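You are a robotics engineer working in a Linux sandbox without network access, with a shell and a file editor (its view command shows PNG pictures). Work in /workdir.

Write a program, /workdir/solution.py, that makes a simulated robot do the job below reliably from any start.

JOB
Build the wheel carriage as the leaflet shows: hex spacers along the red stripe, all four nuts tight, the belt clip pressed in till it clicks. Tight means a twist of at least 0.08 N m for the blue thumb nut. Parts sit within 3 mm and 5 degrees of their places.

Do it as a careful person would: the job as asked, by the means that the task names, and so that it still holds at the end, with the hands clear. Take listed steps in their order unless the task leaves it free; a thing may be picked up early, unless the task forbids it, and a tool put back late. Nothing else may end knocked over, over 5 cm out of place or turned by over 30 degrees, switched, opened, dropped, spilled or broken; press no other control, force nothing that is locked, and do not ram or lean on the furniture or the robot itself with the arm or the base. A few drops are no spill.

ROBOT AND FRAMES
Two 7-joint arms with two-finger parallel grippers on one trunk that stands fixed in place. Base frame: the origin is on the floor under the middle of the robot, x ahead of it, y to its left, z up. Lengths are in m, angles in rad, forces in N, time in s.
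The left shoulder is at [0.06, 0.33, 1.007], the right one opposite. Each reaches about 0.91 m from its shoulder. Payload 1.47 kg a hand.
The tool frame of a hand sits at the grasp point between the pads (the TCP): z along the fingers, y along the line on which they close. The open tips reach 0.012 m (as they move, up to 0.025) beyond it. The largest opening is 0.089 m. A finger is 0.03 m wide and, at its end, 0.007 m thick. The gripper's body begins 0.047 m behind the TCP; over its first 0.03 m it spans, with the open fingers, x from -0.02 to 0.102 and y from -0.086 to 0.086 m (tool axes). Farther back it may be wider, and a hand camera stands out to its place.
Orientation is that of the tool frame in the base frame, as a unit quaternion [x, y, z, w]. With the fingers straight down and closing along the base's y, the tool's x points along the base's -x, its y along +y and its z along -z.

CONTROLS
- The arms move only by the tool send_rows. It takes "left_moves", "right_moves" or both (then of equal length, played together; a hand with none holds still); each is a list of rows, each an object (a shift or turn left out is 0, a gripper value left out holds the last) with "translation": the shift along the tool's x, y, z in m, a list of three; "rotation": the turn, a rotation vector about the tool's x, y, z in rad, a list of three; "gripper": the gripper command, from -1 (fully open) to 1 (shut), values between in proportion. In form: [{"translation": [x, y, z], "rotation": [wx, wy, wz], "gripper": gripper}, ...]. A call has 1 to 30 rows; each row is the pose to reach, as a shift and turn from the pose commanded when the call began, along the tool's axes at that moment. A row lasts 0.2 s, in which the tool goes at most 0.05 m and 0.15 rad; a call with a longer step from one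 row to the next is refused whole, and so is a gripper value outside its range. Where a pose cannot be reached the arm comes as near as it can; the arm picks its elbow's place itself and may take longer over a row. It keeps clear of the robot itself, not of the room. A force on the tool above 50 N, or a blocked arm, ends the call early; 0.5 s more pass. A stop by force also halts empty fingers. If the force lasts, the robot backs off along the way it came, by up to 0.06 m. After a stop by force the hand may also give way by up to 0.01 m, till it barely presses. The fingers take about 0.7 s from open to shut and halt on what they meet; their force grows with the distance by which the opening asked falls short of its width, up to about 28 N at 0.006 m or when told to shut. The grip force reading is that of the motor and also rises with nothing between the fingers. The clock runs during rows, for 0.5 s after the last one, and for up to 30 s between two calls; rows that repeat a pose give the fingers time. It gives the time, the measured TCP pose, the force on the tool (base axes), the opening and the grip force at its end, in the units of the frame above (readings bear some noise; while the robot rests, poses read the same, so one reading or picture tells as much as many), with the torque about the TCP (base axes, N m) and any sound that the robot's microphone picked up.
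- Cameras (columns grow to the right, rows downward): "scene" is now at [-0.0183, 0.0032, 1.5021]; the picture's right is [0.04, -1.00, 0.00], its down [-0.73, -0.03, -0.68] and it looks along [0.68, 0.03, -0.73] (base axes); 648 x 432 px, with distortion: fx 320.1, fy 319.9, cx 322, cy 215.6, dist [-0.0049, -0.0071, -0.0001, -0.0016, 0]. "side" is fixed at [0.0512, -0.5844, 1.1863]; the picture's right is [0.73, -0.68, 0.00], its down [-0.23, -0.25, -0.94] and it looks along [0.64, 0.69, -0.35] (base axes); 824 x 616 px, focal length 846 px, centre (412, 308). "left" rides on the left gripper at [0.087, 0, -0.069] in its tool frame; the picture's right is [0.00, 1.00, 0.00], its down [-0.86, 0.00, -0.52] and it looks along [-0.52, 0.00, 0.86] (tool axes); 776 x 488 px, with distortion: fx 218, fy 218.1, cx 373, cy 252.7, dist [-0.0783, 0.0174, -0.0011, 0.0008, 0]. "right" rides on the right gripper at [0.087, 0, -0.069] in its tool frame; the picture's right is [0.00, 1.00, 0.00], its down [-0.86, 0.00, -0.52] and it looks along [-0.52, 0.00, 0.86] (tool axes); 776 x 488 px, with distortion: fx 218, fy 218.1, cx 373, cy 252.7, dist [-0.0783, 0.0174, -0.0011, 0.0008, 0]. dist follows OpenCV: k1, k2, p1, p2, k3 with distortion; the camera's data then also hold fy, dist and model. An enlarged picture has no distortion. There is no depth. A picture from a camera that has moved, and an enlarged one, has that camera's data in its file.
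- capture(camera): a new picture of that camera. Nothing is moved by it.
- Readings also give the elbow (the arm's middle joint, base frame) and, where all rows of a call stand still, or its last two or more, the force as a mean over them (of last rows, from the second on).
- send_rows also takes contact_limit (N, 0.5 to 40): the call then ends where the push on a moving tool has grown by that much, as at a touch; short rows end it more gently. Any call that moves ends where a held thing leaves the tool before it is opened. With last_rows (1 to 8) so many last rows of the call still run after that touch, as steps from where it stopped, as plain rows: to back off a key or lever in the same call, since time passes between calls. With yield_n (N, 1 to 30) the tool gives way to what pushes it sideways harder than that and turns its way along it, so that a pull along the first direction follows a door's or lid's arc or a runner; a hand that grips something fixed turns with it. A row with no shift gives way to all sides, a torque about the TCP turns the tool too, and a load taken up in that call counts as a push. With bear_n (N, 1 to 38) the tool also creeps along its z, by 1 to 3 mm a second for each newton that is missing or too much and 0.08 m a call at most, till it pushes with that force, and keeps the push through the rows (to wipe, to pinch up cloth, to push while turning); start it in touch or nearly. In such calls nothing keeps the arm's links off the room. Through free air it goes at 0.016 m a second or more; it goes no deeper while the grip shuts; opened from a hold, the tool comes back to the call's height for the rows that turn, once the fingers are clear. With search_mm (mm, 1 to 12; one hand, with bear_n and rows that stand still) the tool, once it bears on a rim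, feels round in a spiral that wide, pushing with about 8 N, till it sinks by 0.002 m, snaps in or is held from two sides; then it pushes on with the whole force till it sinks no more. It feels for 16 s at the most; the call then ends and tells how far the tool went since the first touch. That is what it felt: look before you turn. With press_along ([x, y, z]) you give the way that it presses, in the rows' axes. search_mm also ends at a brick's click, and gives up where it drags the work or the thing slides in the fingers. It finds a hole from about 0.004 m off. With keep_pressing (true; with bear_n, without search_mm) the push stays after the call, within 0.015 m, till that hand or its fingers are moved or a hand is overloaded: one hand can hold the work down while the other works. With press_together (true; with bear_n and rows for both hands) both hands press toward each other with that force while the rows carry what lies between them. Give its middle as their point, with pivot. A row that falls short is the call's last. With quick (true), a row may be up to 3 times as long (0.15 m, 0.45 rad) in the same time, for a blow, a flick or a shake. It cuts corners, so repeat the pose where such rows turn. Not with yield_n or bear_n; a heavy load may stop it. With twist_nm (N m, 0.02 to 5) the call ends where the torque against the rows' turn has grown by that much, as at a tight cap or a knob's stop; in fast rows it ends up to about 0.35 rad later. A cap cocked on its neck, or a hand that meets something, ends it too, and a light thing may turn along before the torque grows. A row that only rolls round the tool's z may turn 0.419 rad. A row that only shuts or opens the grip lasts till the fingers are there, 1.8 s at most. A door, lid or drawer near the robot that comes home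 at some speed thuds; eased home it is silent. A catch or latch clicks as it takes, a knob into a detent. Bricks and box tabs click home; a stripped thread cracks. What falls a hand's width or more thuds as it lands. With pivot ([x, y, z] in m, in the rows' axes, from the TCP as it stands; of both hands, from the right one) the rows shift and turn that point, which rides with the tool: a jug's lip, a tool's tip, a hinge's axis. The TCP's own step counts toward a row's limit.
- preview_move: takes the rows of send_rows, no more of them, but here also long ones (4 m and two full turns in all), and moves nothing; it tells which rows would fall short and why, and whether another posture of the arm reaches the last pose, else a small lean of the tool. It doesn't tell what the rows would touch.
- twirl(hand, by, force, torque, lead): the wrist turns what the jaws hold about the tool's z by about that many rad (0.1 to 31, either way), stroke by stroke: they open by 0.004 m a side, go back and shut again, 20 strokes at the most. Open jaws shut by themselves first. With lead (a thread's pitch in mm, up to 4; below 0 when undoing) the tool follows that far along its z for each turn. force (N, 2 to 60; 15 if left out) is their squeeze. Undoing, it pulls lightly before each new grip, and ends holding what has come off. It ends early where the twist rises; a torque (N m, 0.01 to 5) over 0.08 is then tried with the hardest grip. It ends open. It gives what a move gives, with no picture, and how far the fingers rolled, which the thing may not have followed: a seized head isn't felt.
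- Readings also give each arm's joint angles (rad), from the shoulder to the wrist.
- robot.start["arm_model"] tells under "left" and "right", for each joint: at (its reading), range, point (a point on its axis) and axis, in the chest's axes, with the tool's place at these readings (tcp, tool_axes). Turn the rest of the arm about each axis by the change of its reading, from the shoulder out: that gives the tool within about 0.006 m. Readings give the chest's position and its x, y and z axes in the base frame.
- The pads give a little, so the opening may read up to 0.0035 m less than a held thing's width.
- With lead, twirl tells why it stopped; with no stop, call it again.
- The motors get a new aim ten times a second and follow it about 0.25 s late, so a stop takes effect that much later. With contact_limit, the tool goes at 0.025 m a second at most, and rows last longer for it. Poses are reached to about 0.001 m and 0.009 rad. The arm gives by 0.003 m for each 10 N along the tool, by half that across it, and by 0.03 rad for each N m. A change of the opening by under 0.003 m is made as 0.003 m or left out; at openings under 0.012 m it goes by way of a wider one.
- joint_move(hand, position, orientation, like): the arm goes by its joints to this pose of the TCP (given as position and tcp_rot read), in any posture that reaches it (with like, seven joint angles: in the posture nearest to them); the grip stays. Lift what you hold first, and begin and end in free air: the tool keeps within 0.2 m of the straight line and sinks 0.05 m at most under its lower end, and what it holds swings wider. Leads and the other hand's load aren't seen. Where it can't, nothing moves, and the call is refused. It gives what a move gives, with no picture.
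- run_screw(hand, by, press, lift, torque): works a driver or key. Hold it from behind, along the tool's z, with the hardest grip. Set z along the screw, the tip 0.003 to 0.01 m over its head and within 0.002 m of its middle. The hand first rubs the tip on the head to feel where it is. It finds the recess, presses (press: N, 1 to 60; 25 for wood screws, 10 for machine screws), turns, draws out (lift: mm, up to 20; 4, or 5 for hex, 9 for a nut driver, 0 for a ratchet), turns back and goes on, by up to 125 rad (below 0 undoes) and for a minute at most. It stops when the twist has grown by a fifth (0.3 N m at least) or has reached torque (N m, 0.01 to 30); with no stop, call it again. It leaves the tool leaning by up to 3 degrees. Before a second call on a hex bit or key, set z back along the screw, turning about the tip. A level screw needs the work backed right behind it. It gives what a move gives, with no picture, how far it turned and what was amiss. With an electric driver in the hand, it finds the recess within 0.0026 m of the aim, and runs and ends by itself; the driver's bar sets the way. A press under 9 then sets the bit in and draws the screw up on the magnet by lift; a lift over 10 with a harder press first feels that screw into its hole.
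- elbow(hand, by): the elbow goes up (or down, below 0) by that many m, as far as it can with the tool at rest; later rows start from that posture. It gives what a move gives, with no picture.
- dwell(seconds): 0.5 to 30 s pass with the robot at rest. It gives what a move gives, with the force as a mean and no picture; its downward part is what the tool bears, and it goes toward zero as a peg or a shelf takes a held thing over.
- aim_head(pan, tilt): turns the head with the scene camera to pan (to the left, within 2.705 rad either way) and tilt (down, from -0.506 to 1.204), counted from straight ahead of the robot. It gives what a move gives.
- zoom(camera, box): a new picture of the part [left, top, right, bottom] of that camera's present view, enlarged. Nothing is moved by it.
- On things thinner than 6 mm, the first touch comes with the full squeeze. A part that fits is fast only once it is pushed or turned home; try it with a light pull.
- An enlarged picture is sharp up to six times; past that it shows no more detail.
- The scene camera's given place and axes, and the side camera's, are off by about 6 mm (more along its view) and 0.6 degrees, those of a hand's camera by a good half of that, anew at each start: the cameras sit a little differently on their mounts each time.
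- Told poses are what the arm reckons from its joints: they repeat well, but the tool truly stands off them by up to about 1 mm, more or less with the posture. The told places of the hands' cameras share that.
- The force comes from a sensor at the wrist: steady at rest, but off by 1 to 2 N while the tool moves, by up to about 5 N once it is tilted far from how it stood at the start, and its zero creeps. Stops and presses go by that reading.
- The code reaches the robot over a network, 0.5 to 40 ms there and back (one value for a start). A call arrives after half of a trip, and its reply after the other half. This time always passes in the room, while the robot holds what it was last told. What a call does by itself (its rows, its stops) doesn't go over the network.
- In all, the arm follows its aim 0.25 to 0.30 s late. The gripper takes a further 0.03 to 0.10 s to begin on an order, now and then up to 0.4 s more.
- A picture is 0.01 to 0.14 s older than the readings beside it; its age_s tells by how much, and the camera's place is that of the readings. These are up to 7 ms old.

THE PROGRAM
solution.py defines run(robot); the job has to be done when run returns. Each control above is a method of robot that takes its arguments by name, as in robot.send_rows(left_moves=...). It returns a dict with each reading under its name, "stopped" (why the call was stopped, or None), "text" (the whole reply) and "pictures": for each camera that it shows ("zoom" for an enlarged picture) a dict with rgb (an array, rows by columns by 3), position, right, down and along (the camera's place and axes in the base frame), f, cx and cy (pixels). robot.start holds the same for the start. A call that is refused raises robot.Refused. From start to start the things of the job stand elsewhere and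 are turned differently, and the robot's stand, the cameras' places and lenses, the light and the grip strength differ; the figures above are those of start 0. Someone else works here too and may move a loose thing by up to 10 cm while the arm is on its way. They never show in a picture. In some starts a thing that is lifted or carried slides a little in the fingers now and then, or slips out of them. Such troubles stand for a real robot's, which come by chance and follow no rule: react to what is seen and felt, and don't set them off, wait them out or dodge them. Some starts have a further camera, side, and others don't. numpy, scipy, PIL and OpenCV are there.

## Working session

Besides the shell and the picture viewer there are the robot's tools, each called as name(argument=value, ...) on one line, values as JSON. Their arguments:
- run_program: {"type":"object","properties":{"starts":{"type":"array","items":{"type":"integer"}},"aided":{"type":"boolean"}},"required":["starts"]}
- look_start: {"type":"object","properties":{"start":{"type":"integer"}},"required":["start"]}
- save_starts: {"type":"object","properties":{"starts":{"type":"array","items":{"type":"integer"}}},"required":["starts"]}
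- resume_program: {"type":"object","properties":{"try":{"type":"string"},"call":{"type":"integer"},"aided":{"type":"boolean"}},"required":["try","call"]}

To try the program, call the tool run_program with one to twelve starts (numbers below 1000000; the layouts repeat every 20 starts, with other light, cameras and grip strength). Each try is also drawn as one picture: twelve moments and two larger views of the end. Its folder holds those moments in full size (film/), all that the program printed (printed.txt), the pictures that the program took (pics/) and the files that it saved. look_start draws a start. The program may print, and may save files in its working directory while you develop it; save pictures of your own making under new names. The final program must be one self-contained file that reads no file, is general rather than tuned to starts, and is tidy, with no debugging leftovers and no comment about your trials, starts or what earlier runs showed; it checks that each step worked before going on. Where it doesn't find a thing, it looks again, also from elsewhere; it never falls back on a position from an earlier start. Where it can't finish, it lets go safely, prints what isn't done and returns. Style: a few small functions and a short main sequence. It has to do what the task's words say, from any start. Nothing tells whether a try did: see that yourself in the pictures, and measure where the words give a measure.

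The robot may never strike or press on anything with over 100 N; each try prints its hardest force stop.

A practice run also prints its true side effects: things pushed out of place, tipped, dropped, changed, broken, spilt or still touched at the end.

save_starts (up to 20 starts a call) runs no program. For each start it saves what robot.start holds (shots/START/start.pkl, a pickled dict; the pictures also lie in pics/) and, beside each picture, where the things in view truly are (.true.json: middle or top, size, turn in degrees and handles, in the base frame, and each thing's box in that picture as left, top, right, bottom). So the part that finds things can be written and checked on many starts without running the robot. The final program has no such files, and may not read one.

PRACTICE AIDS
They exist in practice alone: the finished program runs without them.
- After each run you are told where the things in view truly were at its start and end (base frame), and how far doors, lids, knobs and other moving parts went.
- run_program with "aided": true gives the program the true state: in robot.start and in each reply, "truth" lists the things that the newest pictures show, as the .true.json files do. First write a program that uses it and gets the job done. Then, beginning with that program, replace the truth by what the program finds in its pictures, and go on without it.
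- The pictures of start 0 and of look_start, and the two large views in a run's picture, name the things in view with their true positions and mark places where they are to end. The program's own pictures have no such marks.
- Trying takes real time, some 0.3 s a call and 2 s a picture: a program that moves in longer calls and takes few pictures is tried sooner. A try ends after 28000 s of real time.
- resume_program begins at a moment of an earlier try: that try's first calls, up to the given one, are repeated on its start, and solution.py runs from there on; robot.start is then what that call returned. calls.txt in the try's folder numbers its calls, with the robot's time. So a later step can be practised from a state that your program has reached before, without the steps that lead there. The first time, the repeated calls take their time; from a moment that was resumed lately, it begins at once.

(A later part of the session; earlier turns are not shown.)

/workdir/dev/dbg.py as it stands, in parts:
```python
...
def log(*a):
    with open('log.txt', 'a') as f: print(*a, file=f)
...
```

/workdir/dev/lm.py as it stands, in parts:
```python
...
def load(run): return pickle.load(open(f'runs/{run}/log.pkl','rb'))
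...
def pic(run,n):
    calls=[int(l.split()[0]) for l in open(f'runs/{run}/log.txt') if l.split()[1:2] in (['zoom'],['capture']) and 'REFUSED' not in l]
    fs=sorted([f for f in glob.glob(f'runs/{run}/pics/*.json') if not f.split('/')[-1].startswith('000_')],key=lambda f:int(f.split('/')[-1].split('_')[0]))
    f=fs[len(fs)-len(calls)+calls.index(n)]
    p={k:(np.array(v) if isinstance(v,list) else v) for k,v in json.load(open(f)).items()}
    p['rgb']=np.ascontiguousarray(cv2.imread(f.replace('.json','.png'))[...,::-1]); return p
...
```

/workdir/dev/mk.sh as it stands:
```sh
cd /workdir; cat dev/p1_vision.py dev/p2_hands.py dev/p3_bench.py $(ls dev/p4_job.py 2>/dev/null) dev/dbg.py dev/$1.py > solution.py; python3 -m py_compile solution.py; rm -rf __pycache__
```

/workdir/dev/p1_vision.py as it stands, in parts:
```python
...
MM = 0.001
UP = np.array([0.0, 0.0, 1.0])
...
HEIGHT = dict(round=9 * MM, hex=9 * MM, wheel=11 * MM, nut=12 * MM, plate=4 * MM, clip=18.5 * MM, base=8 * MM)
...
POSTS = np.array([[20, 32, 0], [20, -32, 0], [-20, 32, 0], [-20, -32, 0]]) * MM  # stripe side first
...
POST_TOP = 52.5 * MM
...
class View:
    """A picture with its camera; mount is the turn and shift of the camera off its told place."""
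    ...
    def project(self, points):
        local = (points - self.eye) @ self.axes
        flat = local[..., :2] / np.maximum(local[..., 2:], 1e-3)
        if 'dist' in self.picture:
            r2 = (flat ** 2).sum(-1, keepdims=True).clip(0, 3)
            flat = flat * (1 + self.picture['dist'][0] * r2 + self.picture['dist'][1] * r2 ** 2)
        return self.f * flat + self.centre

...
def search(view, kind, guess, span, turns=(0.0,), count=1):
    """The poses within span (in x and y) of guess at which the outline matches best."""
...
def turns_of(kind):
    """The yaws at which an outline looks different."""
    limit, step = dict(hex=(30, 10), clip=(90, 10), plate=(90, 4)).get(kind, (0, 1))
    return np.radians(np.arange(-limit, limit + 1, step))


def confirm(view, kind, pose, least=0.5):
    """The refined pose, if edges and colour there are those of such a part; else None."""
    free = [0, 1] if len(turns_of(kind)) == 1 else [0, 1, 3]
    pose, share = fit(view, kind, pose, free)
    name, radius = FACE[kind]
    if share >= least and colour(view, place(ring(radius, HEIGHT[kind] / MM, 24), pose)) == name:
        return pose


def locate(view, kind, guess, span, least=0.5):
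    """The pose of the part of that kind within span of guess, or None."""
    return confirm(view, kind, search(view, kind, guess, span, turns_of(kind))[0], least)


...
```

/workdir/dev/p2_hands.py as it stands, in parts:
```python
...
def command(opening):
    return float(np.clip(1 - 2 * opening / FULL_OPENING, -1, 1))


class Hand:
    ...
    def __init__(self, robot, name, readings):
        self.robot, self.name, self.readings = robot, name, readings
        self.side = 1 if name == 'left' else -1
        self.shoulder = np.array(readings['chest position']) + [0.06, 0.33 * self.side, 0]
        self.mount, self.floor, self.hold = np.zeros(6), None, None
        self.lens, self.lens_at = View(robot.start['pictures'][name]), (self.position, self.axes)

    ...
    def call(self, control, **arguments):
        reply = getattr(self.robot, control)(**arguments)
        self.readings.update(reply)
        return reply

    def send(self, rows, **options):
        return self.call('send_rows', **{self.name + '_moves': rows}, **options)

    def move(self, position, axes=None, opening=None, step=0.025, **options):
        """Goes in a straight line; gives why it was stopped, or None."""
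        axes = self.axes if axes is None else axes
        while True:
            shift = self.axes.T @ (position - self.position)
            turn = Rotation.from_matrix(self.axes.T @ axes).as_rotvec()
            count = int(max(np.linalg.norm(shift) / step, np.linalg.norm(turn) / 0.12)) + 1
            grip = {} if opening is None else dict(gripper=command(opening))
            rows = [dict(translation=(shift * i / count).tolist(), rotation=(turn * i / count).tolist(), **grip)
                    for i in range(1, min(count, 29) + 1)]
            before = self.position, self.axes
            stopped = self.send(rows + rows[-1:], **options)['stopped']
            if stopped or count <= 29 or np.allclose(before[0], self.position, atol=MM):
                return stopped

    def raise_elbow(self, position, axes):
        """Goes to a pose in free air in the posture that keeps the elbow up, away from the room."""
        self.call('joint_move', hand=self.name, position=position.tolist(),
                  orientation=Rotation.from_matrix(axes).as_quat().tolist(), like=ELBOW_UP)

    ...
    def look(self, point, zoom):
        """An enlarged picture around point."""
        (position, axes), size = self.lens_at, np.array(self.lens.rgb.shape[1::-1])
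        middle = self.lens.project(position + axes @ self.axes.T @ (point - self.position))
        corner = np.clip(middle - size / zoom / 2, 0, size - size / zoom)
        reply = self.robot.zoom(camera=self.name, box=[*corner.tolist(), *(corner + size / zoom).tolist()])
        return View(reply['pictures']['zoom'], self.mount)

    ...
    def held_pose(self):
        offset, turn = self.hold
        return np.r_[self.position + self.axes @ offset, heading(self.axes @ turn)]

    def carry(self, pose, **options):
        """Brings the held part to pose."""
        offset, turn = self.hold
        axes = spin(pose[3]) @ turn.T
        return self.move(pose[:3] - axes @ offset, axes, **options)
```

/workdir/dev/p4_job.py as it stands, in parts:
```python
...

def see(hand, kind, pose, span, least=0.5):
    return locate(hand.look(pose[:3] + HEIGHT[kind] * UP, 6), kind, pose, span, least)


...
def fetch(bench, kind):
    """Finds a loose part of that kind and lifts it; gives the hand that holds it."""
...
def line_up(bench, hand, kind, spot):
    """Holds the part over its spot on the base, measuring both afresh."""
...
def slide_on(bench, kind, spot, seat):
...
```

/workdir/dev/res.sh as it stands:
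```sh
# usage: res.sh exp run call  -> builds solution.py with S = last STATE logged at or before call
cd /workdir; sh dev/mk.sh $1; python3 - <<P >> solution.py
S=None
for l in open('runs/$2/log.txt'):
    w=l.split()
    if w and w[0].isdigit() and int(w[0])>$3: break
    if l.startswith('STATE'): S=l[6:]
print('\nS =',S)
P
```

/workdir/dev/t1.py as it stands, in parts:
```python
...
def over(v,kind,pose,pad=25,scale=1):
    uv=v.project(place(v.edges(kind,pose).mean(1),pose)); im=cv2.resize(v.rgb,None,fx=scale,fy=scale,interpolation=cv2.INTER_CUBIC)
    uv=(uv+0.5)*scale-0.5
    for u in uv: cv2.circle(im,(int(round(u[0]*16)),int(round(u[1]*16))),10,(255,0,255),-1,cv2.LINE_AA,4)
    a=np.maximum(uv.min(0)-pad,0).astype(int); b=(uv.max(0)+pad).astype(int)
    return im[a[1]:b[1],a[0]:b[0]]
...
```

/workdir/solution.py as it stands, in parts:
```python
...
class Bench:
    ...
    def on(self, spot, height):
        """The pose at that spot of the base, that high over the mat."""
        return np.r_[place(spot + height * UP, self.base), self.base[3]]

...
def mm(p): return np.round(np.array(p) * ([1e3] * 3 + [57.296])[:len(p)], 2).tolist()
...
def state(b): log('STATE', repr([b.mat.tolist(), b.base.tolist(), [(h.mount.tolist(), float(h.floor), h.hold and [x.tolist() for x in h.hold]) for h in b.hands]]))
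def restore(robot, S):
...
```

```bash
cd /workdir; cat dev/t7.py; ls runs/011_start2 runs/011_start1; tail -60 runs/011_start2/log.txt | cut -c1-330
```

```text
import sys; sys.path.insert(0,'dev')
from t1 import *
def held_series(run):
    out=[];S=None;kind=None
    L=open(f'runs/{run}/log.txt').read().split('\n')
    for i,l in enumerate(L):
        if l.startswith('STATE'): S=eval(l[6:])
        if l.startswith('  held drift'):
            w=L[i-1].split(); kind=w[1]; p2=np.array(eval(L[i-1][L[i-1].index('['):L[i-1].index(']')+1]))/[1e3,1e3,1e3,57.296]; n2=int(L[i-2].split()[0]); hand=L[i-2].split()[2]
            j=i-2
            while not L[j].startswith('    fit '+kind): j-=1
            p1=np.array(eval(L[j][L[j].index('['):L[j].index(']')+1]))/[1e3,1e3,1e3,57.296]; n1=int(L[j-1].split()[0])
            m=np.array(S[2][hand=='right'][0]); out.append((kind,View(pic(run,n1),m),p1,View(pic(run,n2),m),p2,n1,n2))
    return out
def cam(v,p): return (p[:3]-v.eye)@v.axes@np.array([[0,1,0],[-.856,0,-.517],[-.517,0,.856]])*1e3
if __name__=='__main__':
  for run in sys.argv[1:]:
    for kind,v1,p1,v2,p2,n1,n2 in held_series(run):
        fr=[0,1]+[3]*(kind=='hex')
        a,qa=fit(v1,kind,p1,fr+[2]); b,qb=fit(v2,kind,p2,fr+[2])
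        print(kind,n1,n2,'fixed z',cam(v2,p2)-cam(v1,p1),'free',cam(v2,b)-cam(v1,a),'dz at grip %.2f'%((a-p1)[2]*1e3),'%.2f %.2f'%(qa,qb))
runs/011_start1:
calls.txt
film
film.png
log.txt
pics
printed.txt
solution.py

runs/011_start2:
calls.txt
film
film.png
log.txt
pics
printed.txt
solution.py
207 send_rows right 2  p [628.6, -198.9, 835.1] e [0.3, 0.1, 0.1] F [-0.2, -0.6, 0.2] T [0.1, -0.03, 0.03] w 34.0 0.0 el [0.26, -0.35, 1.23] t 223.1  
208 send_rows right 16 {'contact_limit': 3} p [629.2, -200.1, 775.2] e [-0.0, -0.1, 0.1] F [-0.4, -0.6, 0.1] T [0.1, -0.07, 0.02] w 34.0 0.0 el [0.28, -0.35, 1.2] t 226.9  
209 zoom right 
    fit wheel [628.88, -199.86, 749.0, 0.0] share 1.00
210 send_rows right 1  p [629.1, -200.2, 775.1] e [-0.0, -0.1, 0.1] F [-0.3, -0.6, 0.2] T [0.1, -0.05, 0.02] w 23.9 27.4 el [0.28, -0.35, 1.2] t 227.9  
211 zoom right 
    fit wheel [628.76, -198.91, 749.0, 0.0] share 1.00
212 send_rows right 8  p [628.4, -200.1, 848.6] e [0.1, -0.1, 0.1] F [-0.1, -0.4, -0.3] T [0.08, -0.04, 0.02] w 23.9 28.0 el [0.26, -0.35, 1.23] t 230.1  
213 send_rows right 11  p [608.5, 27.0, 849.6] e [-0.9, -0.3, 0.0] F [-0.2, -0.4, -0.3] T [0.08, -0.04, 0.02] w 23.9 27.7 el [0.29, -0.25, 1.17] t 232.9  
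214 zoom right 
    fit posts [626.93, -4.1, 748.79, -0.59] share 0.64
215 zoom right 
    fit wheel [608.37, 28.01, 823.5, -0.92] share 1.00
  held drift [0.09, -0.23, 0.0, 0.0]
216 send_rows right 2  p [607.5, 26.5, 829.6] e [-1.0, -0.3, 0.0] F [-0.2, -0.2, -0.2] T [0.03, -0.05, 0.03] w 23.9 27.7 el [0.3, -0.25, 1.17] t 234.0  
  aim error [0.11, -0.59, -0.79, -0.44]
217 send_rows right 14 {'contact_limit': 4} p [607.9, 27.3, 792.8] e [-0.5, -0.3, 0.0] F [-0.3, -0.6, -0.1] T [0.1, -0.06, 0.03] w 23.9 27.9 el [0.3, -0.25, 1.16] t 237.4  
  RESULT wheel [-20.0, 32.0, 0.0] None [0.5, 0.2, 0.91, 0.13]
218 send_rows right 1  p [607.9, 27.3, 792.8] e [-0.5, -0.3, 0.0] F [-0.4, -0.6, 0.0] T [0.1, -0.07, 0.03] w 31.9 0.0 el [0.3, -0.25, 1.16] t 238.3  
219 send_rows right 6  p [607.7, 27.7, 849.6] e [-0.5, -0.5, 0.0] F [0.2, -0.6, 0.1] T [0.11, 0.0, 0.03] w 31.9 0.0 el [0.29, -0.25, 1.17] t 240.1  
220 zoom right 
    fit wheel [608.04, 27.96, 765.79, -0.59] share 0.86
  SEATED [ 0.608   0.028   0.7658 -0.0103]
== wheel 3
STATE [[0.7147817656397819, -0.0052826076745986494, 0.7450000000000002], [0.6269288366844767, -0.004099451144734478, 0.7487870047699106, -0.010265445007127288], [([-0.0050143446219546115, -0.002596574038634331, -0.002008944507720122, -1.8729131600492862e-05, 0.00020556401694388953, -0.0007671565852441294], 0.7479942819417338, [[
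221 send_rows right 11  p [655.2, -165.8, 964.2] e [-0.0, -14.6, 0.2] F [-0.1, -0.7, -0.2] T [0.11, -0.04, 0.05] w 88.8 0.0 el [0.21, -0.33, 1.26] t 242.9  
222 zoom right 
223 zoom right 
    fit wheel [627.94, -254.78, 749.0, 0.0] share 1.00
224 send_rows right 7  p [628.5, -254.7, 849.3] e [0.2, -0.1, -0.3] F [-0.3, -0.2, -0.1] T [0.05, -0.06, 0.02] w 34.0 0.0 el [0.25, -0.36, 1.24] t 245.3  
225 zoom right 
    fit wheel [628.62, -254.95, 749.0, 0.0] share 1.00
226 zoom right 
227 send_rows right 12  p [628.7, -254.6, 848.8] e [-75.2, 0.2, 0.0] F [-0.3, -0.4, -0.2] T [0.08, -0.06, 0.03] w 34.0 0.1 el [0.24, -0.34, 1.24] t 248.4  
228 send_rows right 2  p [628.2, -255.4, 835.4] e [-75.0, 0.2, -0.1] F [-0.4, -0.6, 0.0] T [0.1, -0.07, 0.02] w 34.0 0.1 el [0.25, -0.34, 1.24] t 249.3  
229 send_rows right 17 {'contact_limit': 3} p [628.9, -255.1, 775.3] e [-74.9, -0.1, 0.1] F [-0.2, -0.4, -0.1] T [0.08, -0.05, 0.03] w 34.0 0.0 el [0.27, -0.34, 1.22] t 253.3  
230 zoom right 
    fit wheel [628.76, -255.11, 749.0, 0.0] share 1.00
231 send_rows right 1  p [628.9, -255.1, 775.4] e [-74.9, -0.1, 0.1] F [-0.2, -0.5, 0.1] T [0.1, -0.05, 0.03] w 22.9 27.5 el [0.27, -0.34, 1.22] t 254.3  
232 zoom right 
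    fit wheel [629.13, -255.06, 749.0, 0.0] share 1.00
233 send_rows right 8  p [628.7, -255.1, 849.4] e [-74.9, -0.1, 0.1] F [-0.3, -0.3, 0.0] T [0.06, -0.07, 0.02] w 22.9 27.8 el [0.24, -0.34, 1.24] t 256.5  
234 send_rows right 12  p [606.8, -35.9, 849.8] e [-0.6, -0.2, 0.0] F [0.0, -0.3, 0.1] T [0.06, -0.03, 0.02] w 22.9 27.8 el [0.28, -0.29, 1.2] t 259.5  
235 zoom right 
    fit posts [626.87, -3.95, 749.02, -0.98] share 0.68
236 zoom right 
    fit wheel [605.0, -34.97, 823.4, -0.69] share 0.70
  held drift [-1.89, 0.73, 0.0, 0.0]
237 send_rows right 2  p [608.5, -37.0, 830.4] e [-0.6, -0.2, 0.0] F [-0.3, -0.3, -0.2] T [0.06, -0.06, 0.02] w 22.9 28.0 el [0.29, -0.29, 1.2] t 260.6  
  aim error [0.37, -0.47, -0.52, 0.29]
238 send_rows right 14 {'contact_limit': 4} p [608.6, -37.4, 827.8] e [-0.6, -0.2, 0.0] F [-0.5, -0.5, 0.1] T [0.06, -0.09, 0.02] w 22.9 28.2 el [0.29, -0.28, 1.19] t 261.9 stopped in row 4 (right hand): the force on the tool changed by as much as was asked; the commanded pose now lies on the row's line, as far along as the tool
  RESULT wheel [-20.0, -32.0, 0.0] stopped in row 4 (right hand): the force on the tool changed by as much as was asked; the commanded pose now lies on the row's line, as far along as the tool got [0.47, -0.87, 35.38, 0.29]
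Traceback (most recent call last):
  File "solution.py", line 632, in run
    slide_on(b, kind, POSTS[post], seat * MM)
    ~~~~~~~~^^^^^^^^^^^^^^^^^^^^^^^^^^^^^^^^^
  File "solution.py", line 573, in slide_on
    raise Stuck('x')
<run_path>.Stuck: x
```

View /workdir/start0/pics/000_scene.png

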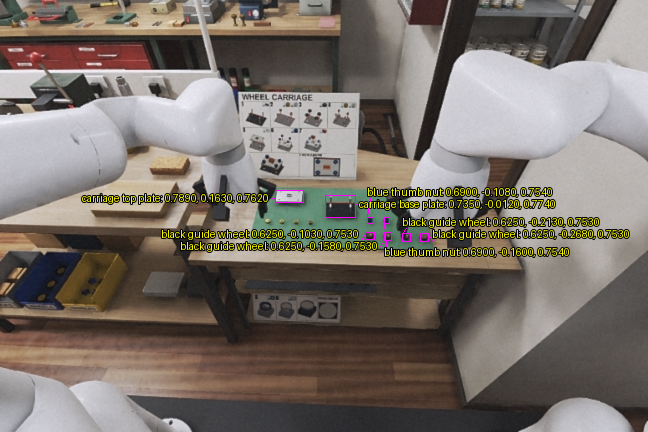

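```bash
cd /workdir; python3 dev/t7.py 011_start2 011_start1; python3 dev/lm.py 011_start2 2 0.8 211 215 232 236; cat dev/t1.py
```

```text
hex 70 74 fixed z [ 0.37 -0.01 -0.41] free [-0.12 -0.01  0.09] dz at grip 0.68 0.79 0.68
hex 93 97 fixed z [-0.23  0.03  0.32] free [-0.35  0.03  0.37] dz at grip 0.70 0.78 0.73
round 117 121 fixed z [-0.07  0.02  0.06] free [0.02 0.01 0.04] dz at grip 1.33 0.72 0.68
round 141 145 fixed z [ 0.77  0.1  -0.73] free [-0.17  0.06  0.2 ] dz at grip 1.33 0.76 0.69
wheel 166 170 fixed z [-0.04 -0.02  0.1 ] free [ 0.07 -0.03 -0.02] dz at grip -0.11 1.00 1.00
wheel 189 193 fixed z [-0.2  -0.02  0.29] free [ 0.3  -0.02 -0.24] dz at grip -0.49 1.00 1.00
wheel 211 215 fixed z [0.04 0.02 0.01] free [ 0.28  0.02 -0.24] dz at grip -0.39 1.00 1.00
wheel 232 236 fixed z [ 1.29 -0.04 -1.44] free [ 0.01 -0.03 -0.06] dz at grip -0.21 1.00 1.00
hex 70 74 fixed z [ 0.35 -0.   -0.27] free [-0.17  0.01  0.22] dz at grip 1.70 0.78 0.71
hex 93 97 fixed z [-0.38  0.02  0.5 ] free [-0.25  0.01  0.32] dz at grip 1.15 0.77 0.74
round 118 122 fixed z [ 0.34 -0.04 -0.43] free [-0.06 -0.02  0.06] dz at grip 2.00 0.81 0.71
round 142 146 fixed z [-0.03  0.02  0.01] free [-0.21  0.01  0.26] dz at grip 1.72 0.78 0.71
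wheel 167 171 fixed z [-0.23 -0.    0.27] free [ 0.19  0.02 -0.16] dz at grip 0.58 1.00 1.00
wheel 190 194 fixed z [ 0.58  0.05 -0.65] free [-0.11  0.01  0.08] dz at grip 0.37 1.00 1.00
wheel 212 216 fixed z [-0.58 -0.04  0.64] free [ 0.13  0.   -0.1 ] dz at grip 0.45 1.00 1.00
wheel 233 237 fixed z [-0.15  0.03  0.14] free [ 0.02  0.04 -0.04] dz at grip 0.31 1.00 1.00
hex 256 260 fixed z [0.05 0.02 0.07] free [-0.29  0.02  0.38] dz at grip 1.32 0.78 0.69
hex 277 281 fixed z [ 0.1  0.  -0. ] free [-0.42  0.    0.48] dz at grip 1.51 0.78 0.73
round 300 304 fixed z [ 0.05 -0.05 -0.13] free [-0.55 -0.05  0.58] dz at grip 1.93 0.81 0.71
round 321 325 fixed z [ 0.1   0.06 -0.21] free [-0.78  0.07  0.78] dz at grip 2.05 0.79 0.71
import sys,time; sys.path.insert(0,'dev')
from lm import *
from geo0 import truth
from p1_vision import *
np.set_printoptions(precision=2,suppress=True,linewidth=200)
M=pickle.load(open('dev/mounts.pkl','rb'))
def over(v,kind,pose,pad=25,scale=1):
    uv=v.project(place(v.edges(kind,pose).mean(1),pose)); im=cv2.resize(v.rgb,None,fx=scale,fy=scale,interpolation=cv2.INTER_CUBIC)
    uv=(uv+0.5)*scale-0.5
    for u in uv: cv2.circle(im,(int(round(u[0]*16)),int(round(u[1]*16))),10,(255,0,255),-1,cv2.LINE_AA,4)
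    a=np.maximum(uv.min(0)-pad,0).astype(int); b=(uv.max(0)+pad).astype(int)
    return im[a[1]:b[1],a[0]:b[0]]
if __name__=='__main__':
  ims=[]
  for s in (0,5,10):
    L=load(f'005_start{s}'); W,yaw=truth(s)
    for l in L:
        m,dz=M[s,l['hand']]; v=View(l['pic'],m[:6]); kind=l['tag'].split('_')[0]
        if kind in('cal','survey'): continue
        kinds=[kind] if kind!='base' else ['base','posts']
        for k in kinds:
            g=np.r_[l['at']+[0,0,dz-HEIGHT[kind]],yaw]
            if kind=='base': g[2]=0.748+dz
            if kind=='clip': g[1]+=0.01; g[2]=0.748+dz
            t=time.time(); p=search(v,k,g,0.006,(0,))[0]; t1=time.time()
            fr=[0,1] if k in('round','wheel','nut') else [0,1,3]
            p,q=fit(v,k,p,fr); t2=time.time(); p2,q2=fit(v,k,p,fr+[2])
            print(s,l['tag'],k,(p-g)*[1e3,1e3,1e3,57.3],'%.2f'%q,'zfree',(p2-g)*[1e3,1e3,1e3,57.3],'%.2f'%q2,'%.2f %.2f'%(t1-t,t2-t1))
            if s==5 and k in('base','posts','clip'): ims.append(over(v,k,p2))
  put(ims,4)
```

View /workdir/dev/m.png

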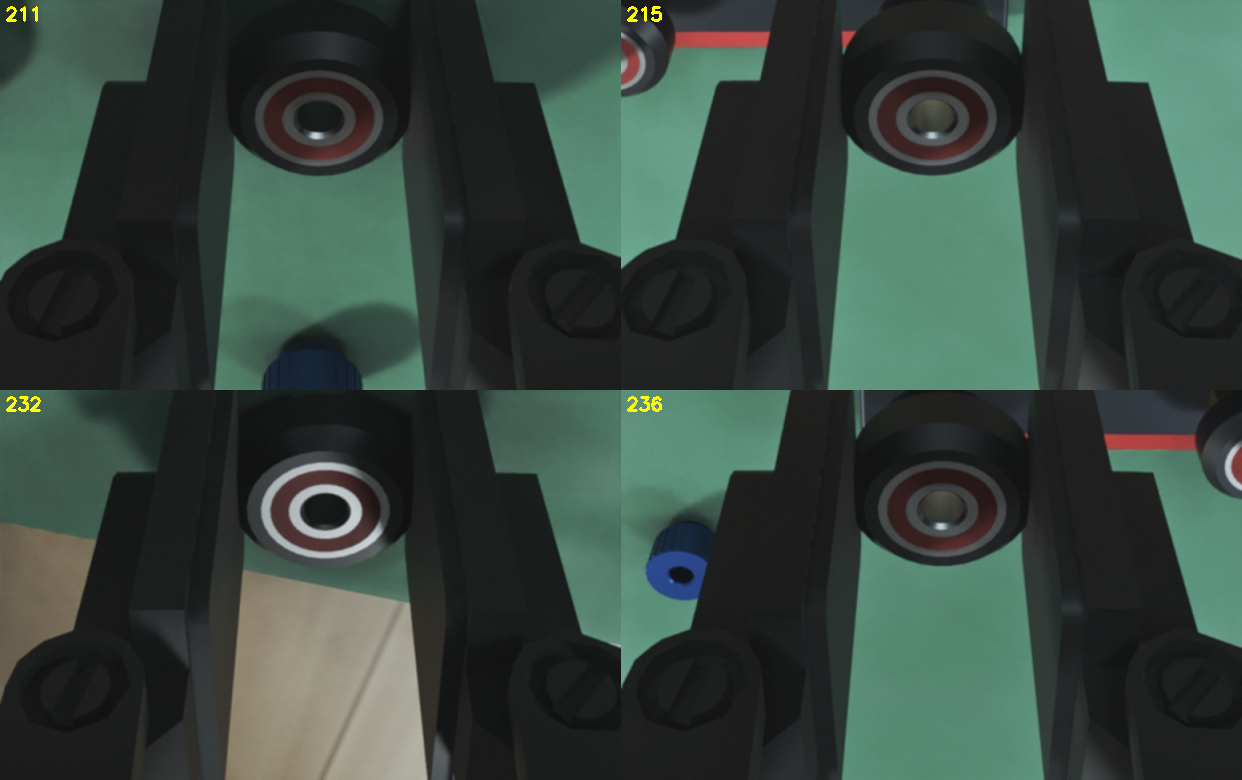

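```bash
cd /workdir; cat > dev/t8.py <<'E'
import sys; sys.path.insert(0,'dev')
from t1 import *
import re
for run in sys.argv[1:]:
    last={}
    D=[]
    for l in open(f'runs/{run}/log.txt'):
        w=l.split()
        if len(w)>2 and w[0].isdigit():
            if ' p [' in l:
                last[w[2]]=(np.array(eval(re.search(r' p (\[.*?\])',l)[1]))/1e3, eval(re.search(r' e (\[.*?\])',l)[1]))
            elif w[1]=='zoom' and w[2] in last:
                p=pic(run,int(w[0])); pos,e=last[w[2]]
                R=Rotation.from_euler('ZYX',e,degrees=True).as_matrix()@np.diag([-1.,1,-1])
                d=R.T@(p['position']-pos)*1e3
                D.append((int(w[0]),w[2],d))
    for h in('left','right'):
        m=np.median([d for n,k,d in D if k==h],0); print(run,h,m, np.std([d for n,k,d in D if k==h],0))
        for n,k,d in D:
            if k==h and np.abs(d-m).max()>0.6: print('  ',n,d-m)
E
python3 dev/t8.py 011_start2 011_start1; cat runs/011_start2/pics/$(ls runs/011_start2/pics | grep json | tail -1)
```

```text
011_start2 left [ 86.2    0.01 -69.4 ] [0.19 0.22 0.17]
   39 [ 0.72 -0.33  0.  ]
011_start2 right [ 86.97   0.43 -67.28] [0.19 0.33 0.3 ]
   16 [ 0.18 -0.8   0.43]
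   18 [-0.18 -1.02  0.03]
   20 [-0.5  -0.99 -0.07]
   230 [ 0.22 -0.68  0.03]
   232 [ 0.22 -0.68  0.03]
   236 [ 0.6  -0.25  1.28]
011_start1 left [ 86.95   0.19 -69.49] [0.22 0.26 0.23]
   312 [-0.18 -0.83  0.87]
   339 [-0.86  0.01  0.07]
   340 [-0.86  0.01  0.07]
   341 [-0.86  0.01  0.07]
   355 [-0.15  0.61 -0.39]
011_start1 right [ 86.46  -0.56 -69.45] [0.22 0.32 0.19]
   18 [-0.65  0.76  0.15]
   20 [-0.36  0.79  0.21]
   216 [-0.03  0.17 -0.65]
   231 [-0.22  0.86 -0.05]
   233 [-0.22  1.08 -0.05]
{"position": [0.519, -0.0348, 0.9155], "right": [0.0089, 1.0, 0.0006], "down": [0.8552, -0.008, 0.5182], "along": [0.5182, -0.0041, -0.8552], "f": 1265.2, "cx": 389.7, "cy": -112.0, "age_s": 0.02}
```

```bash
cd /workdir; cat > /tmp/a.py <<'E'
import sys; sys.path.insert(0,'dev')
from t1 import *
np.set_printoptions(precision=4)
for run,ns in (('011_start2',(214,215,225,226,230,232,235,236)),('011_start1',(215,216,231,233,311,312))):
  for n in ns:
    try: p=pic(run,n)
    except Exception as e: continue
    print(n,p['position']*1e3,p['right'],p['along'],p['age_s'])
E
python3 /tmp/a.py; grep -n "^21[3-7] \|^23[0-3] \|^31[0-2] " runs/011_start1/log.txt | cut -c1-200; sed -n 230,240p runs/011_start2/calls.txt | cut -c1-250
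```

```text
214 [521.2  28.9 916.1] [0.0162 0.9999 0.0001] [ 0.5226 -0.0083 -0.8525] 0.031
215 [521.2  28.9 916.1] [0.0162 0.9999 0.0001] [ 0.5229 -0.0084 -0.8523] 0.041
225 [ 541.5 -254.3  916.4] [-0.0035  1.     -0.0062] [ 0.5179 -0.0035 -0.8555] 0.039
226 [ 541.5 -254.3  916.4] [-0.0034  1.     -0.0063] [ 0.5178 -0.0037 -0.8555] 0.018
230 [ 605.8 -170.9  842.4] [0.9657 0.2597 0.0008] [ 0.1353 -0.5006 -0.855 ] 0.029
232 [ 605.8 -170.9  842.5] [0.9657 0.2597 0.0011] [ 0.1356 -0.5005 -0.855 ] 0.046
235 [519.8 -34.7 916.7] [0.0089 1.     0.0012] [ 0.5191 -0.0036 -0.8547] 0.034
236 [519.  -34.8 915.5] [0.0089 1.     0.0006] [ 0.5182 -0.0041 -0.8552] 0.02
215 [510.3  18.9 920.3] [ 0.0309  0.9996 -0.0014] [ 0.5173 -0.0171 -0.8556] 0.028
216 [510.4  18.9 920.5] [ 0.0311  0.9995 -0.0015] [ 0.5173 -0.0173 -0.8556] 0.015
231 [ 613.7 -181.7  843.7] [1.     0.0014 0.0019] [ 0.0023 -0.5132 -0.8583] 0.04
233 [ 613.8 -181.7  843.9] [1.     0.0014 0.0021] [ 0.0025 -0.5131 -0.8583] 0.029
311 [ 537.8  142.1 1010.2] [-0.0014  1.     -0.0016] [ 0.7225 -0.     -0.6913] 0.014
312 [ 538.2  141.3 1009.8] [-0.0008  1.     -0.0013] [ 0.7221 -0.0004 -0.6919] 0.015
318:213 send_rows right 8  p [615.1, -213.8, 847.3] e [0.2, 0.2, -0.1] F [0.1, -0.1, -0.1] T [0.02, 0.01, -0.01] w 24.1 27.8 el [0.24, -0.35, 1.24] t 230.8  
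319:214 send_rows right 11  p [596.8, 16.6, 850.4] e [-1.7, -0.0, -0.1] F [0.1, -0.3, 0.1] T [0.04, 0.03, 0.0] w 24.1 28.1 el [0.28, -0.25, 1.19] t 233.8  
320:215 zoom right 
322:216 zoom right 
325:217 send_rows right 2  p [595.4, 14.7, 830.7] e [-1.1, -0.0, -0.1] F [0.2, -0.1, -0.2] T [0.01, 0.03, 0.01] w 24.1 27.8 el [0.29, -0.25, 1.18] t 234.9  
346:230 send_rows right 17 {'contact_limit': 3} p [613.7, -267.7, 773.9] e [-89.8, 0.2, 0.0] F [0.2, -0.2, 0.1] T [0.04, 0.02, 0.0] w 34.3 0.0 el [0.26, -0.33, 1.23] t 254.8  
347:231 zoom right 
349:232 send_rows right 1  p [613.7, -267.7, 774.1] e [-89.8, 0.2, 0.1] F [0.1, -0.3, 0.3] T [0.03, 0.02, 0.0] w 24.1 27.8 el [0.26, -0.33, 1.23] t 255.8  
350:233 zoom right 
479:310 send_rows left 9  p [639.7, 142.0, 965.8] e [0.1, -14.9, -0.1] F [0.0, 0.2, -0.3] T [-0.04, -0.05, 0.03] w 88.8 0.0 el [0.2, 0.32, 1.27] t 342.2  
480:311 zoom left 
481:312 zoom left 
230 253.3 s zoom
231 254.3 s send_rows
232 254.3 s zoom
233 256.5 s send_rows
234 259.5 s send_rows
235 259.5 s zoom
236 259.6 s zoom
237 260.6 s send_rows
238 261.9 s send_rows
```

```bash
cd /workdir; cat > /tmp/a.py <<'E'
import sys; sys.path.insert(0,'dev')
from t1 import *
p=pic('011_start2',236); v=View(p)
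print(p['rgb'].shape, v.project(np.array([0.605,-0.035,0.8344])), p['f'],p['cx'],p['cy'])
cv2.imwrite('dev/m.png',over(v,'wheel',np.array([0.605,-0.035,0.8234,0]),400)[...,::-1])
E
python3 /tmp/a.py; cat runs/011_start2/pics/000_right.json
```

```text
(487, 776, 3) [395.45 238.06] 1265.2 389.7 -112.0
{"position": [0.4847, -0.2867, 1.0673], "right": [0.0044, 1.0, 0.0027], "down": [0.857, -0.0051, 0.5152], "along": [0.5152, 0.0, -0.857], "f": 218.0, "cx": 373.0, "cy": 252.7, "fy": 218.1, "dist": [-0.0783, 0.0174, -0.0011, 0.0008, 0], "model": "radial", "age_s": 0.04}
```

View /workdir/dev/m.png

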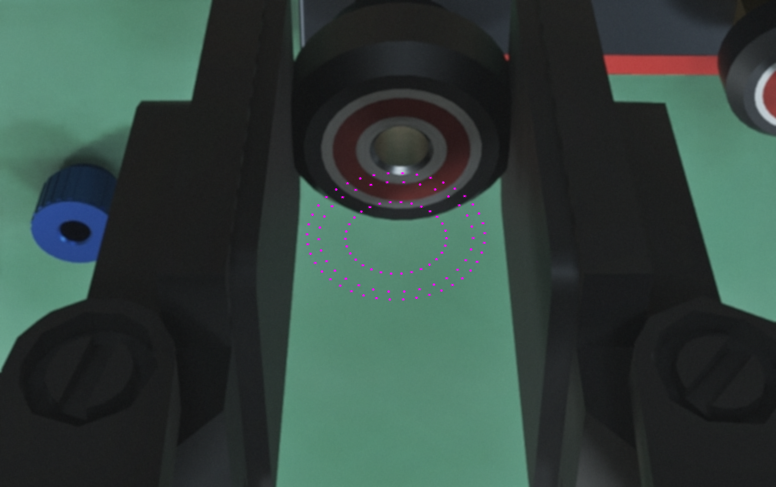

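```bash
cd /workdir; grep CAL runs/011_start*/log.txt runs/010*/log.txt runs/009*/log.txt | cut -c1-200; python3 - <<'E'
import pickle,numpy as np
np.set_printoptions(precision=4,suppress=True)
for k,v in pickle.load(open('/workdir/dev/mounts.pkl','rb')).items(): print(k,v)
E
```

```text
runs/011_start1/log.txt:CAL right 8 True array([-0.0014, -0.0061,  0.0048,  0.0056,  0.0035, -0.0015]) 0.7480017061776193
runs/011_start1/log.txt:CAL left 9 True array([-0.0007, -0.0033,  0.0009,  0.0001,  0.0014, -0.0078]) 0.7471167031876154
runs/011_start2/log.txt:CAL right 8 True array([-0.0067, -0.0057, -0.0004,  0.0001,  0.0048, -0.0107]) 0.7490037085584643
runs/011_start2/log.txt:CAL left 8 True array([-0.005 , -0.0026, -0.002 , -0.    ,  0.0002, -0.0008]) 0.7479942819417338
runs/010_start1/log.txt:CAL right 8 True array([-0.0019, -0.007 ,  0.0006,  0.0055,  0.0033, -0.0007]) 0.7478351512852358
runs/010_start1/log.txt:CAL left 8 True array([ 0.0006, -0.0025, -0.0024,  0.0001,  0.0019, -0.0081]) 0.7478940442004763
(0, 'left') (array([-0.0018,  0.0027,  0.0057, -0.0013, -0.0034,  0.0005,  0.    ]), np.float64(1.9461196755933973e-05))
(0, 'right') (array([ 0.0026, -0.0071,  0.0051,  0.001 ,  0.0029,  0.0041,  0.    ]), np.float64(-0.0009285803410492206))
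(5, 'left') (array([-0.0032, -0.0015,  0.0006,  0.0056,  0.0003, -0.0072,  0.    ]), np.float64(-4.317722741965596e-05))
(5, 'right') (array([ 0.0023,  0.0033, -0.0034,  0.0019,  0.0001,  0.0027,  0.    ]), np.float64(-0.00012904125769495035))
(10, 'left') (array([0.0013, 0.0026, 0.0029, 0.    , 0.0003, 0.0034, 0.    ]), np.float64(-0.0005320626371359753))
(10, 'right') (array([-0.006 , -0.0012,  0.002 ,  0.0029,  0.0043, -0.0039,  0.    ]), np.float64(-0.0006439418300167801))
```

```bash
cd /workdir; python3 - <<'E'
import re
s=open('dev/p2_hands.py').read()
a=s.index('    def move(self'); b=s.index('    def raise_elbow')
s=s[:a]+'''    def move(self, position, axes=None, opening=None, step=0.04, **options):
        """Goes in a straight line, easing in and out; gives why it was stopped, or None."""
        axes = self.axes if axes is None else axes
        shift = self.axes.T @ (position - self.position)
        turn = Rotation.from_matrix(self.axes.T @ axes).as_rotvec()
        count = int(1.6 * max(np.linalg.norm(shift) / step, np.linalg.norm(turn) / 0.14)) + 2
        if count > 28:
            halfway = (position + self.position) / 2, self.axes @ Rotation.from_rotvec(turn / 2).as_matrix()
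            return self.move(*halfway, opening, step, **options) or self.move(position, axes, opening, step, **options)
        shares = np.sin(np.pi / 2 * np.minimum(np.arange(1, count + 3) / count, 1)) ** 2
        grip = {} if opening is None else dict(gripper=command(opening))
        rows = [dict(translation=(shift * share).tolist(), rotation=(turn * share).tolist(), **grip) for share in shares]
        return self.send(rows, **options)['stopped']

'''+s[b:]
s=s.replace('''self.lens, self.lens_at = View(robot.start['pictures'][name]), (self.position, self.axes)''','''self.first_pose = self.position, self.axes''')
s=s.replace('''        (position, axes), size = self.lens_at, np.array(self.lens.rgb.shape[1::-1])
        middle = self.lens.project(position + axes @ self.axes.T @ (point - self.position))
''','''        lens, (position, axes) = View(self.robot.start['pictures'][self.name], self.mount), self.first_pose
        middle = lens.project(position + axes @ self.axes.T @ (point - self.position))
        size = np.array(lens.rgb.shape[1::-1])
''')
open('dev/p2_hands.py','w').write(s)
s=open('dev/p4_job.py').read()
s=s.replace('''def see(hand, kind, pose, span, least=0.5):
    return locate(hand.look(pose[:3] + HEIGHT[kind] * UP, 6), kind, pose, span, least)
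''','''def close_up(hand, kind, pose):
    return hand.look(pose[:3] + HEIGHT[kind] * UP, 3.2 if kind == 'plate' else 6)


def see(hand, kind, pose, span, least=0.5):
    return locate(close_up(hand, kind, pose), kind, pose, span, least)
''')
open('dev/p4_job.py','w').write(s)
s=open('dev/p1_vision.py').read()
s=s.replace('''    free = [0, 1] if len(turns_of(kind)) == 1 else [0, 1, 3]
''','''    free = dict(hex=[0, 1, 3], clip=[0, 1, 3], plate=[0, 1, 2, 3]).get(kind, [0, 1])
''')
open('dev/p1_vision.py','w').write(s)
E
cat > dev/e5.py <<'E'
def run(robot):
    robot, b = restore(robot, S)
    try:
        log('== plate'); state(b)
        slide_on(b, 'plate', np.zeros(3), 37 * MM)
        log('== nut'); state(b)
        h = fetch(b, 'nut')
        line_up(b, h, 'nut', POSTS[0])
        h.carry(b.on(POSTS[0], POST_TOP + 3 * MM))
        log('  aim error', mm(h.held_pose() - b.on(POSTS[0], POST_TOP + 3 * MM)))
        st = h.carry(b.on(POSTS[0], POST_TOP - 6 * MM), step=1 * MM, contact_limit=2)
        log('  RESULT', st, mm(h.held_pose() - b.on(POSTS[0], 0))); state(b)
        see(h, 'nut', h.held_pose(), 3 * MM, 0.25)
        for i in range(5):
            r = h.call('twirl', hand=h.name, by=25, lead=0.8, force=15)
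            log(r['text'][:700]); log('  held', mm(h.held_pose() - b.on(POSTS[0], 0)))
            h.look(b.on(POSTS[0], 0.055)[:3], 4)
            if r['stopped']: break
    except Exception:
        log(_tb.format_exc()); print(_tb.format_exc()[-600:])
E
sh dev/res.sh e5 011_start1 330; tail -2 solution.py | cut -c1-300; grep -n "== plate" -A4 runs/011_start1/log.txt | cut -c1-150
```

```text
S = [[0.7008362457156181, -0.01906877458095546, 0.7450000000000002], [0.6142389965311411, -0.01706879862146741, 0.7479658966016567, -0.011177134839582806], [([-0.0007209005102091482, -0.003289475619730008, 0.0009327968910000605, 8.61038903410958e-05, 0.001353776280996733, -0.007750439171003059], 0.7

511:== plate
512-STATE [[0.7008362457156181, -0.01906877458095546, 0.7450000000000002], [0.6142389965311411, -0.01706879862146741, 0.7479658966016567, -0.011177134
513-331 send_rows left 11  p [640.6, 140.8, 965.6] e [-0.3, -14.8, 0.3] F [-0.2, -0.3, -0.7] T [0.03, -0.08, 0.04] w 88.8 0.0 el [0.2, 0.32, 1.27] t 3
514-332 zoom left 
515-333 zoom left 
```

resume_program(try="011_start1", call=330)

```text
start 1: the program ran to its end; ended at 637 s after 55 calls; force stops 0; side effects: none; picture: runs/013_start1/film.png
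truly, at the start (base frame, m): carriage base plate middle [0.729, -0.015, 0.774], turned -91.0 degrees; round spacer middle [0.617, 0.082, 0.752], turned -91.0 degrees; round spacer middle [0.619, 0.174, 0.752], turned -91.0 degrees; black guide wheel middle [0.617, -0.103, 0.753], turned -91.0 degrees; round spacer middle [0.618, 0.128, 0.752], turned -91.0 degrees; round spacer middle [0.62, 0.22, 0.752], turned -91.0 degrees; black guide wheel middle [0.616, -0.158, 0.753], turned -91.0 degrees; brass hex spacer middle [0.672, 0.081, 0.752], turned -91.0 degrees; brass hex spacer middle [0.674, 0.173, 0.752], turned -91.0 degrees; black guide wheel middle [0.615, -0.213, 0.753], turned -91.0 degrees; brass hex spacer middle [0.673, 0.127, 0.752], turned -91.0 degrees; brass hex spacer middle [0.675, 0.219, 0.752], turned -91.0 degrees; black guide wheel middle [0.613, -0.268, 0.753], turned -91.0 degrees; carriage top plate middle [0.788, 0.158, 0.762], turned -91.0 degrees; blue thumb nut middle [0.682, -0.109, 0.754], turned -91.0 degrees; blue thumb nut middle [0.681, -0.161, 0.754], turned -91.0 degrees
truly, at the end (base frame, m): carriage base plate middle [0.597, 0.039, 0.772], turned 175.0 degrees; round spacer middle [0.63, 0.055, 0.781], turned 172.0 degrees; black guide wheel middle [0.627, 0.016, 0.771], turned 172.0 degrees; round spacer middle [0.567, 0.062, 0.776], turned 172.0 degrees; black guide wheel middle [0.564, 0.022, 0.765], turned 174.0 degrees; brass hex spacer middle [0.628, 0.016, 0.761], turned 175.0 degrees; brass hex spacer middle [0.626, 0.016, 0.78], turned 176.0 degrees; black guide wheel middle [0.631, 0.055, 0.771], turned 172.0 degrees; brass hex spacer middle [0.565, 0.022, 0.756], turned 176.0 degrees; brass hex spacer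 middle [0.563, 0.022, 0.775], turned 176.0 degrees; black guide wheel middle [0.568, 0.062, 0.766], turned -98.0 degrees; carriage top plate middle [0.595, 0.039, 0.787], turned 175.0 degrees; blue thumb nut middle [0.625, 0.016, 0.796], turned 172.0 degrees; blue thumb nut middle [0.681, -0.161, 0.754], turned -91.0 degrees; blue thumb nut middle [0.68, -0.213, 0.754], turned -91.0 degrees; blue thumb nut middle [0.679, -0.265, 0.754], turned -91.0 degrees
```

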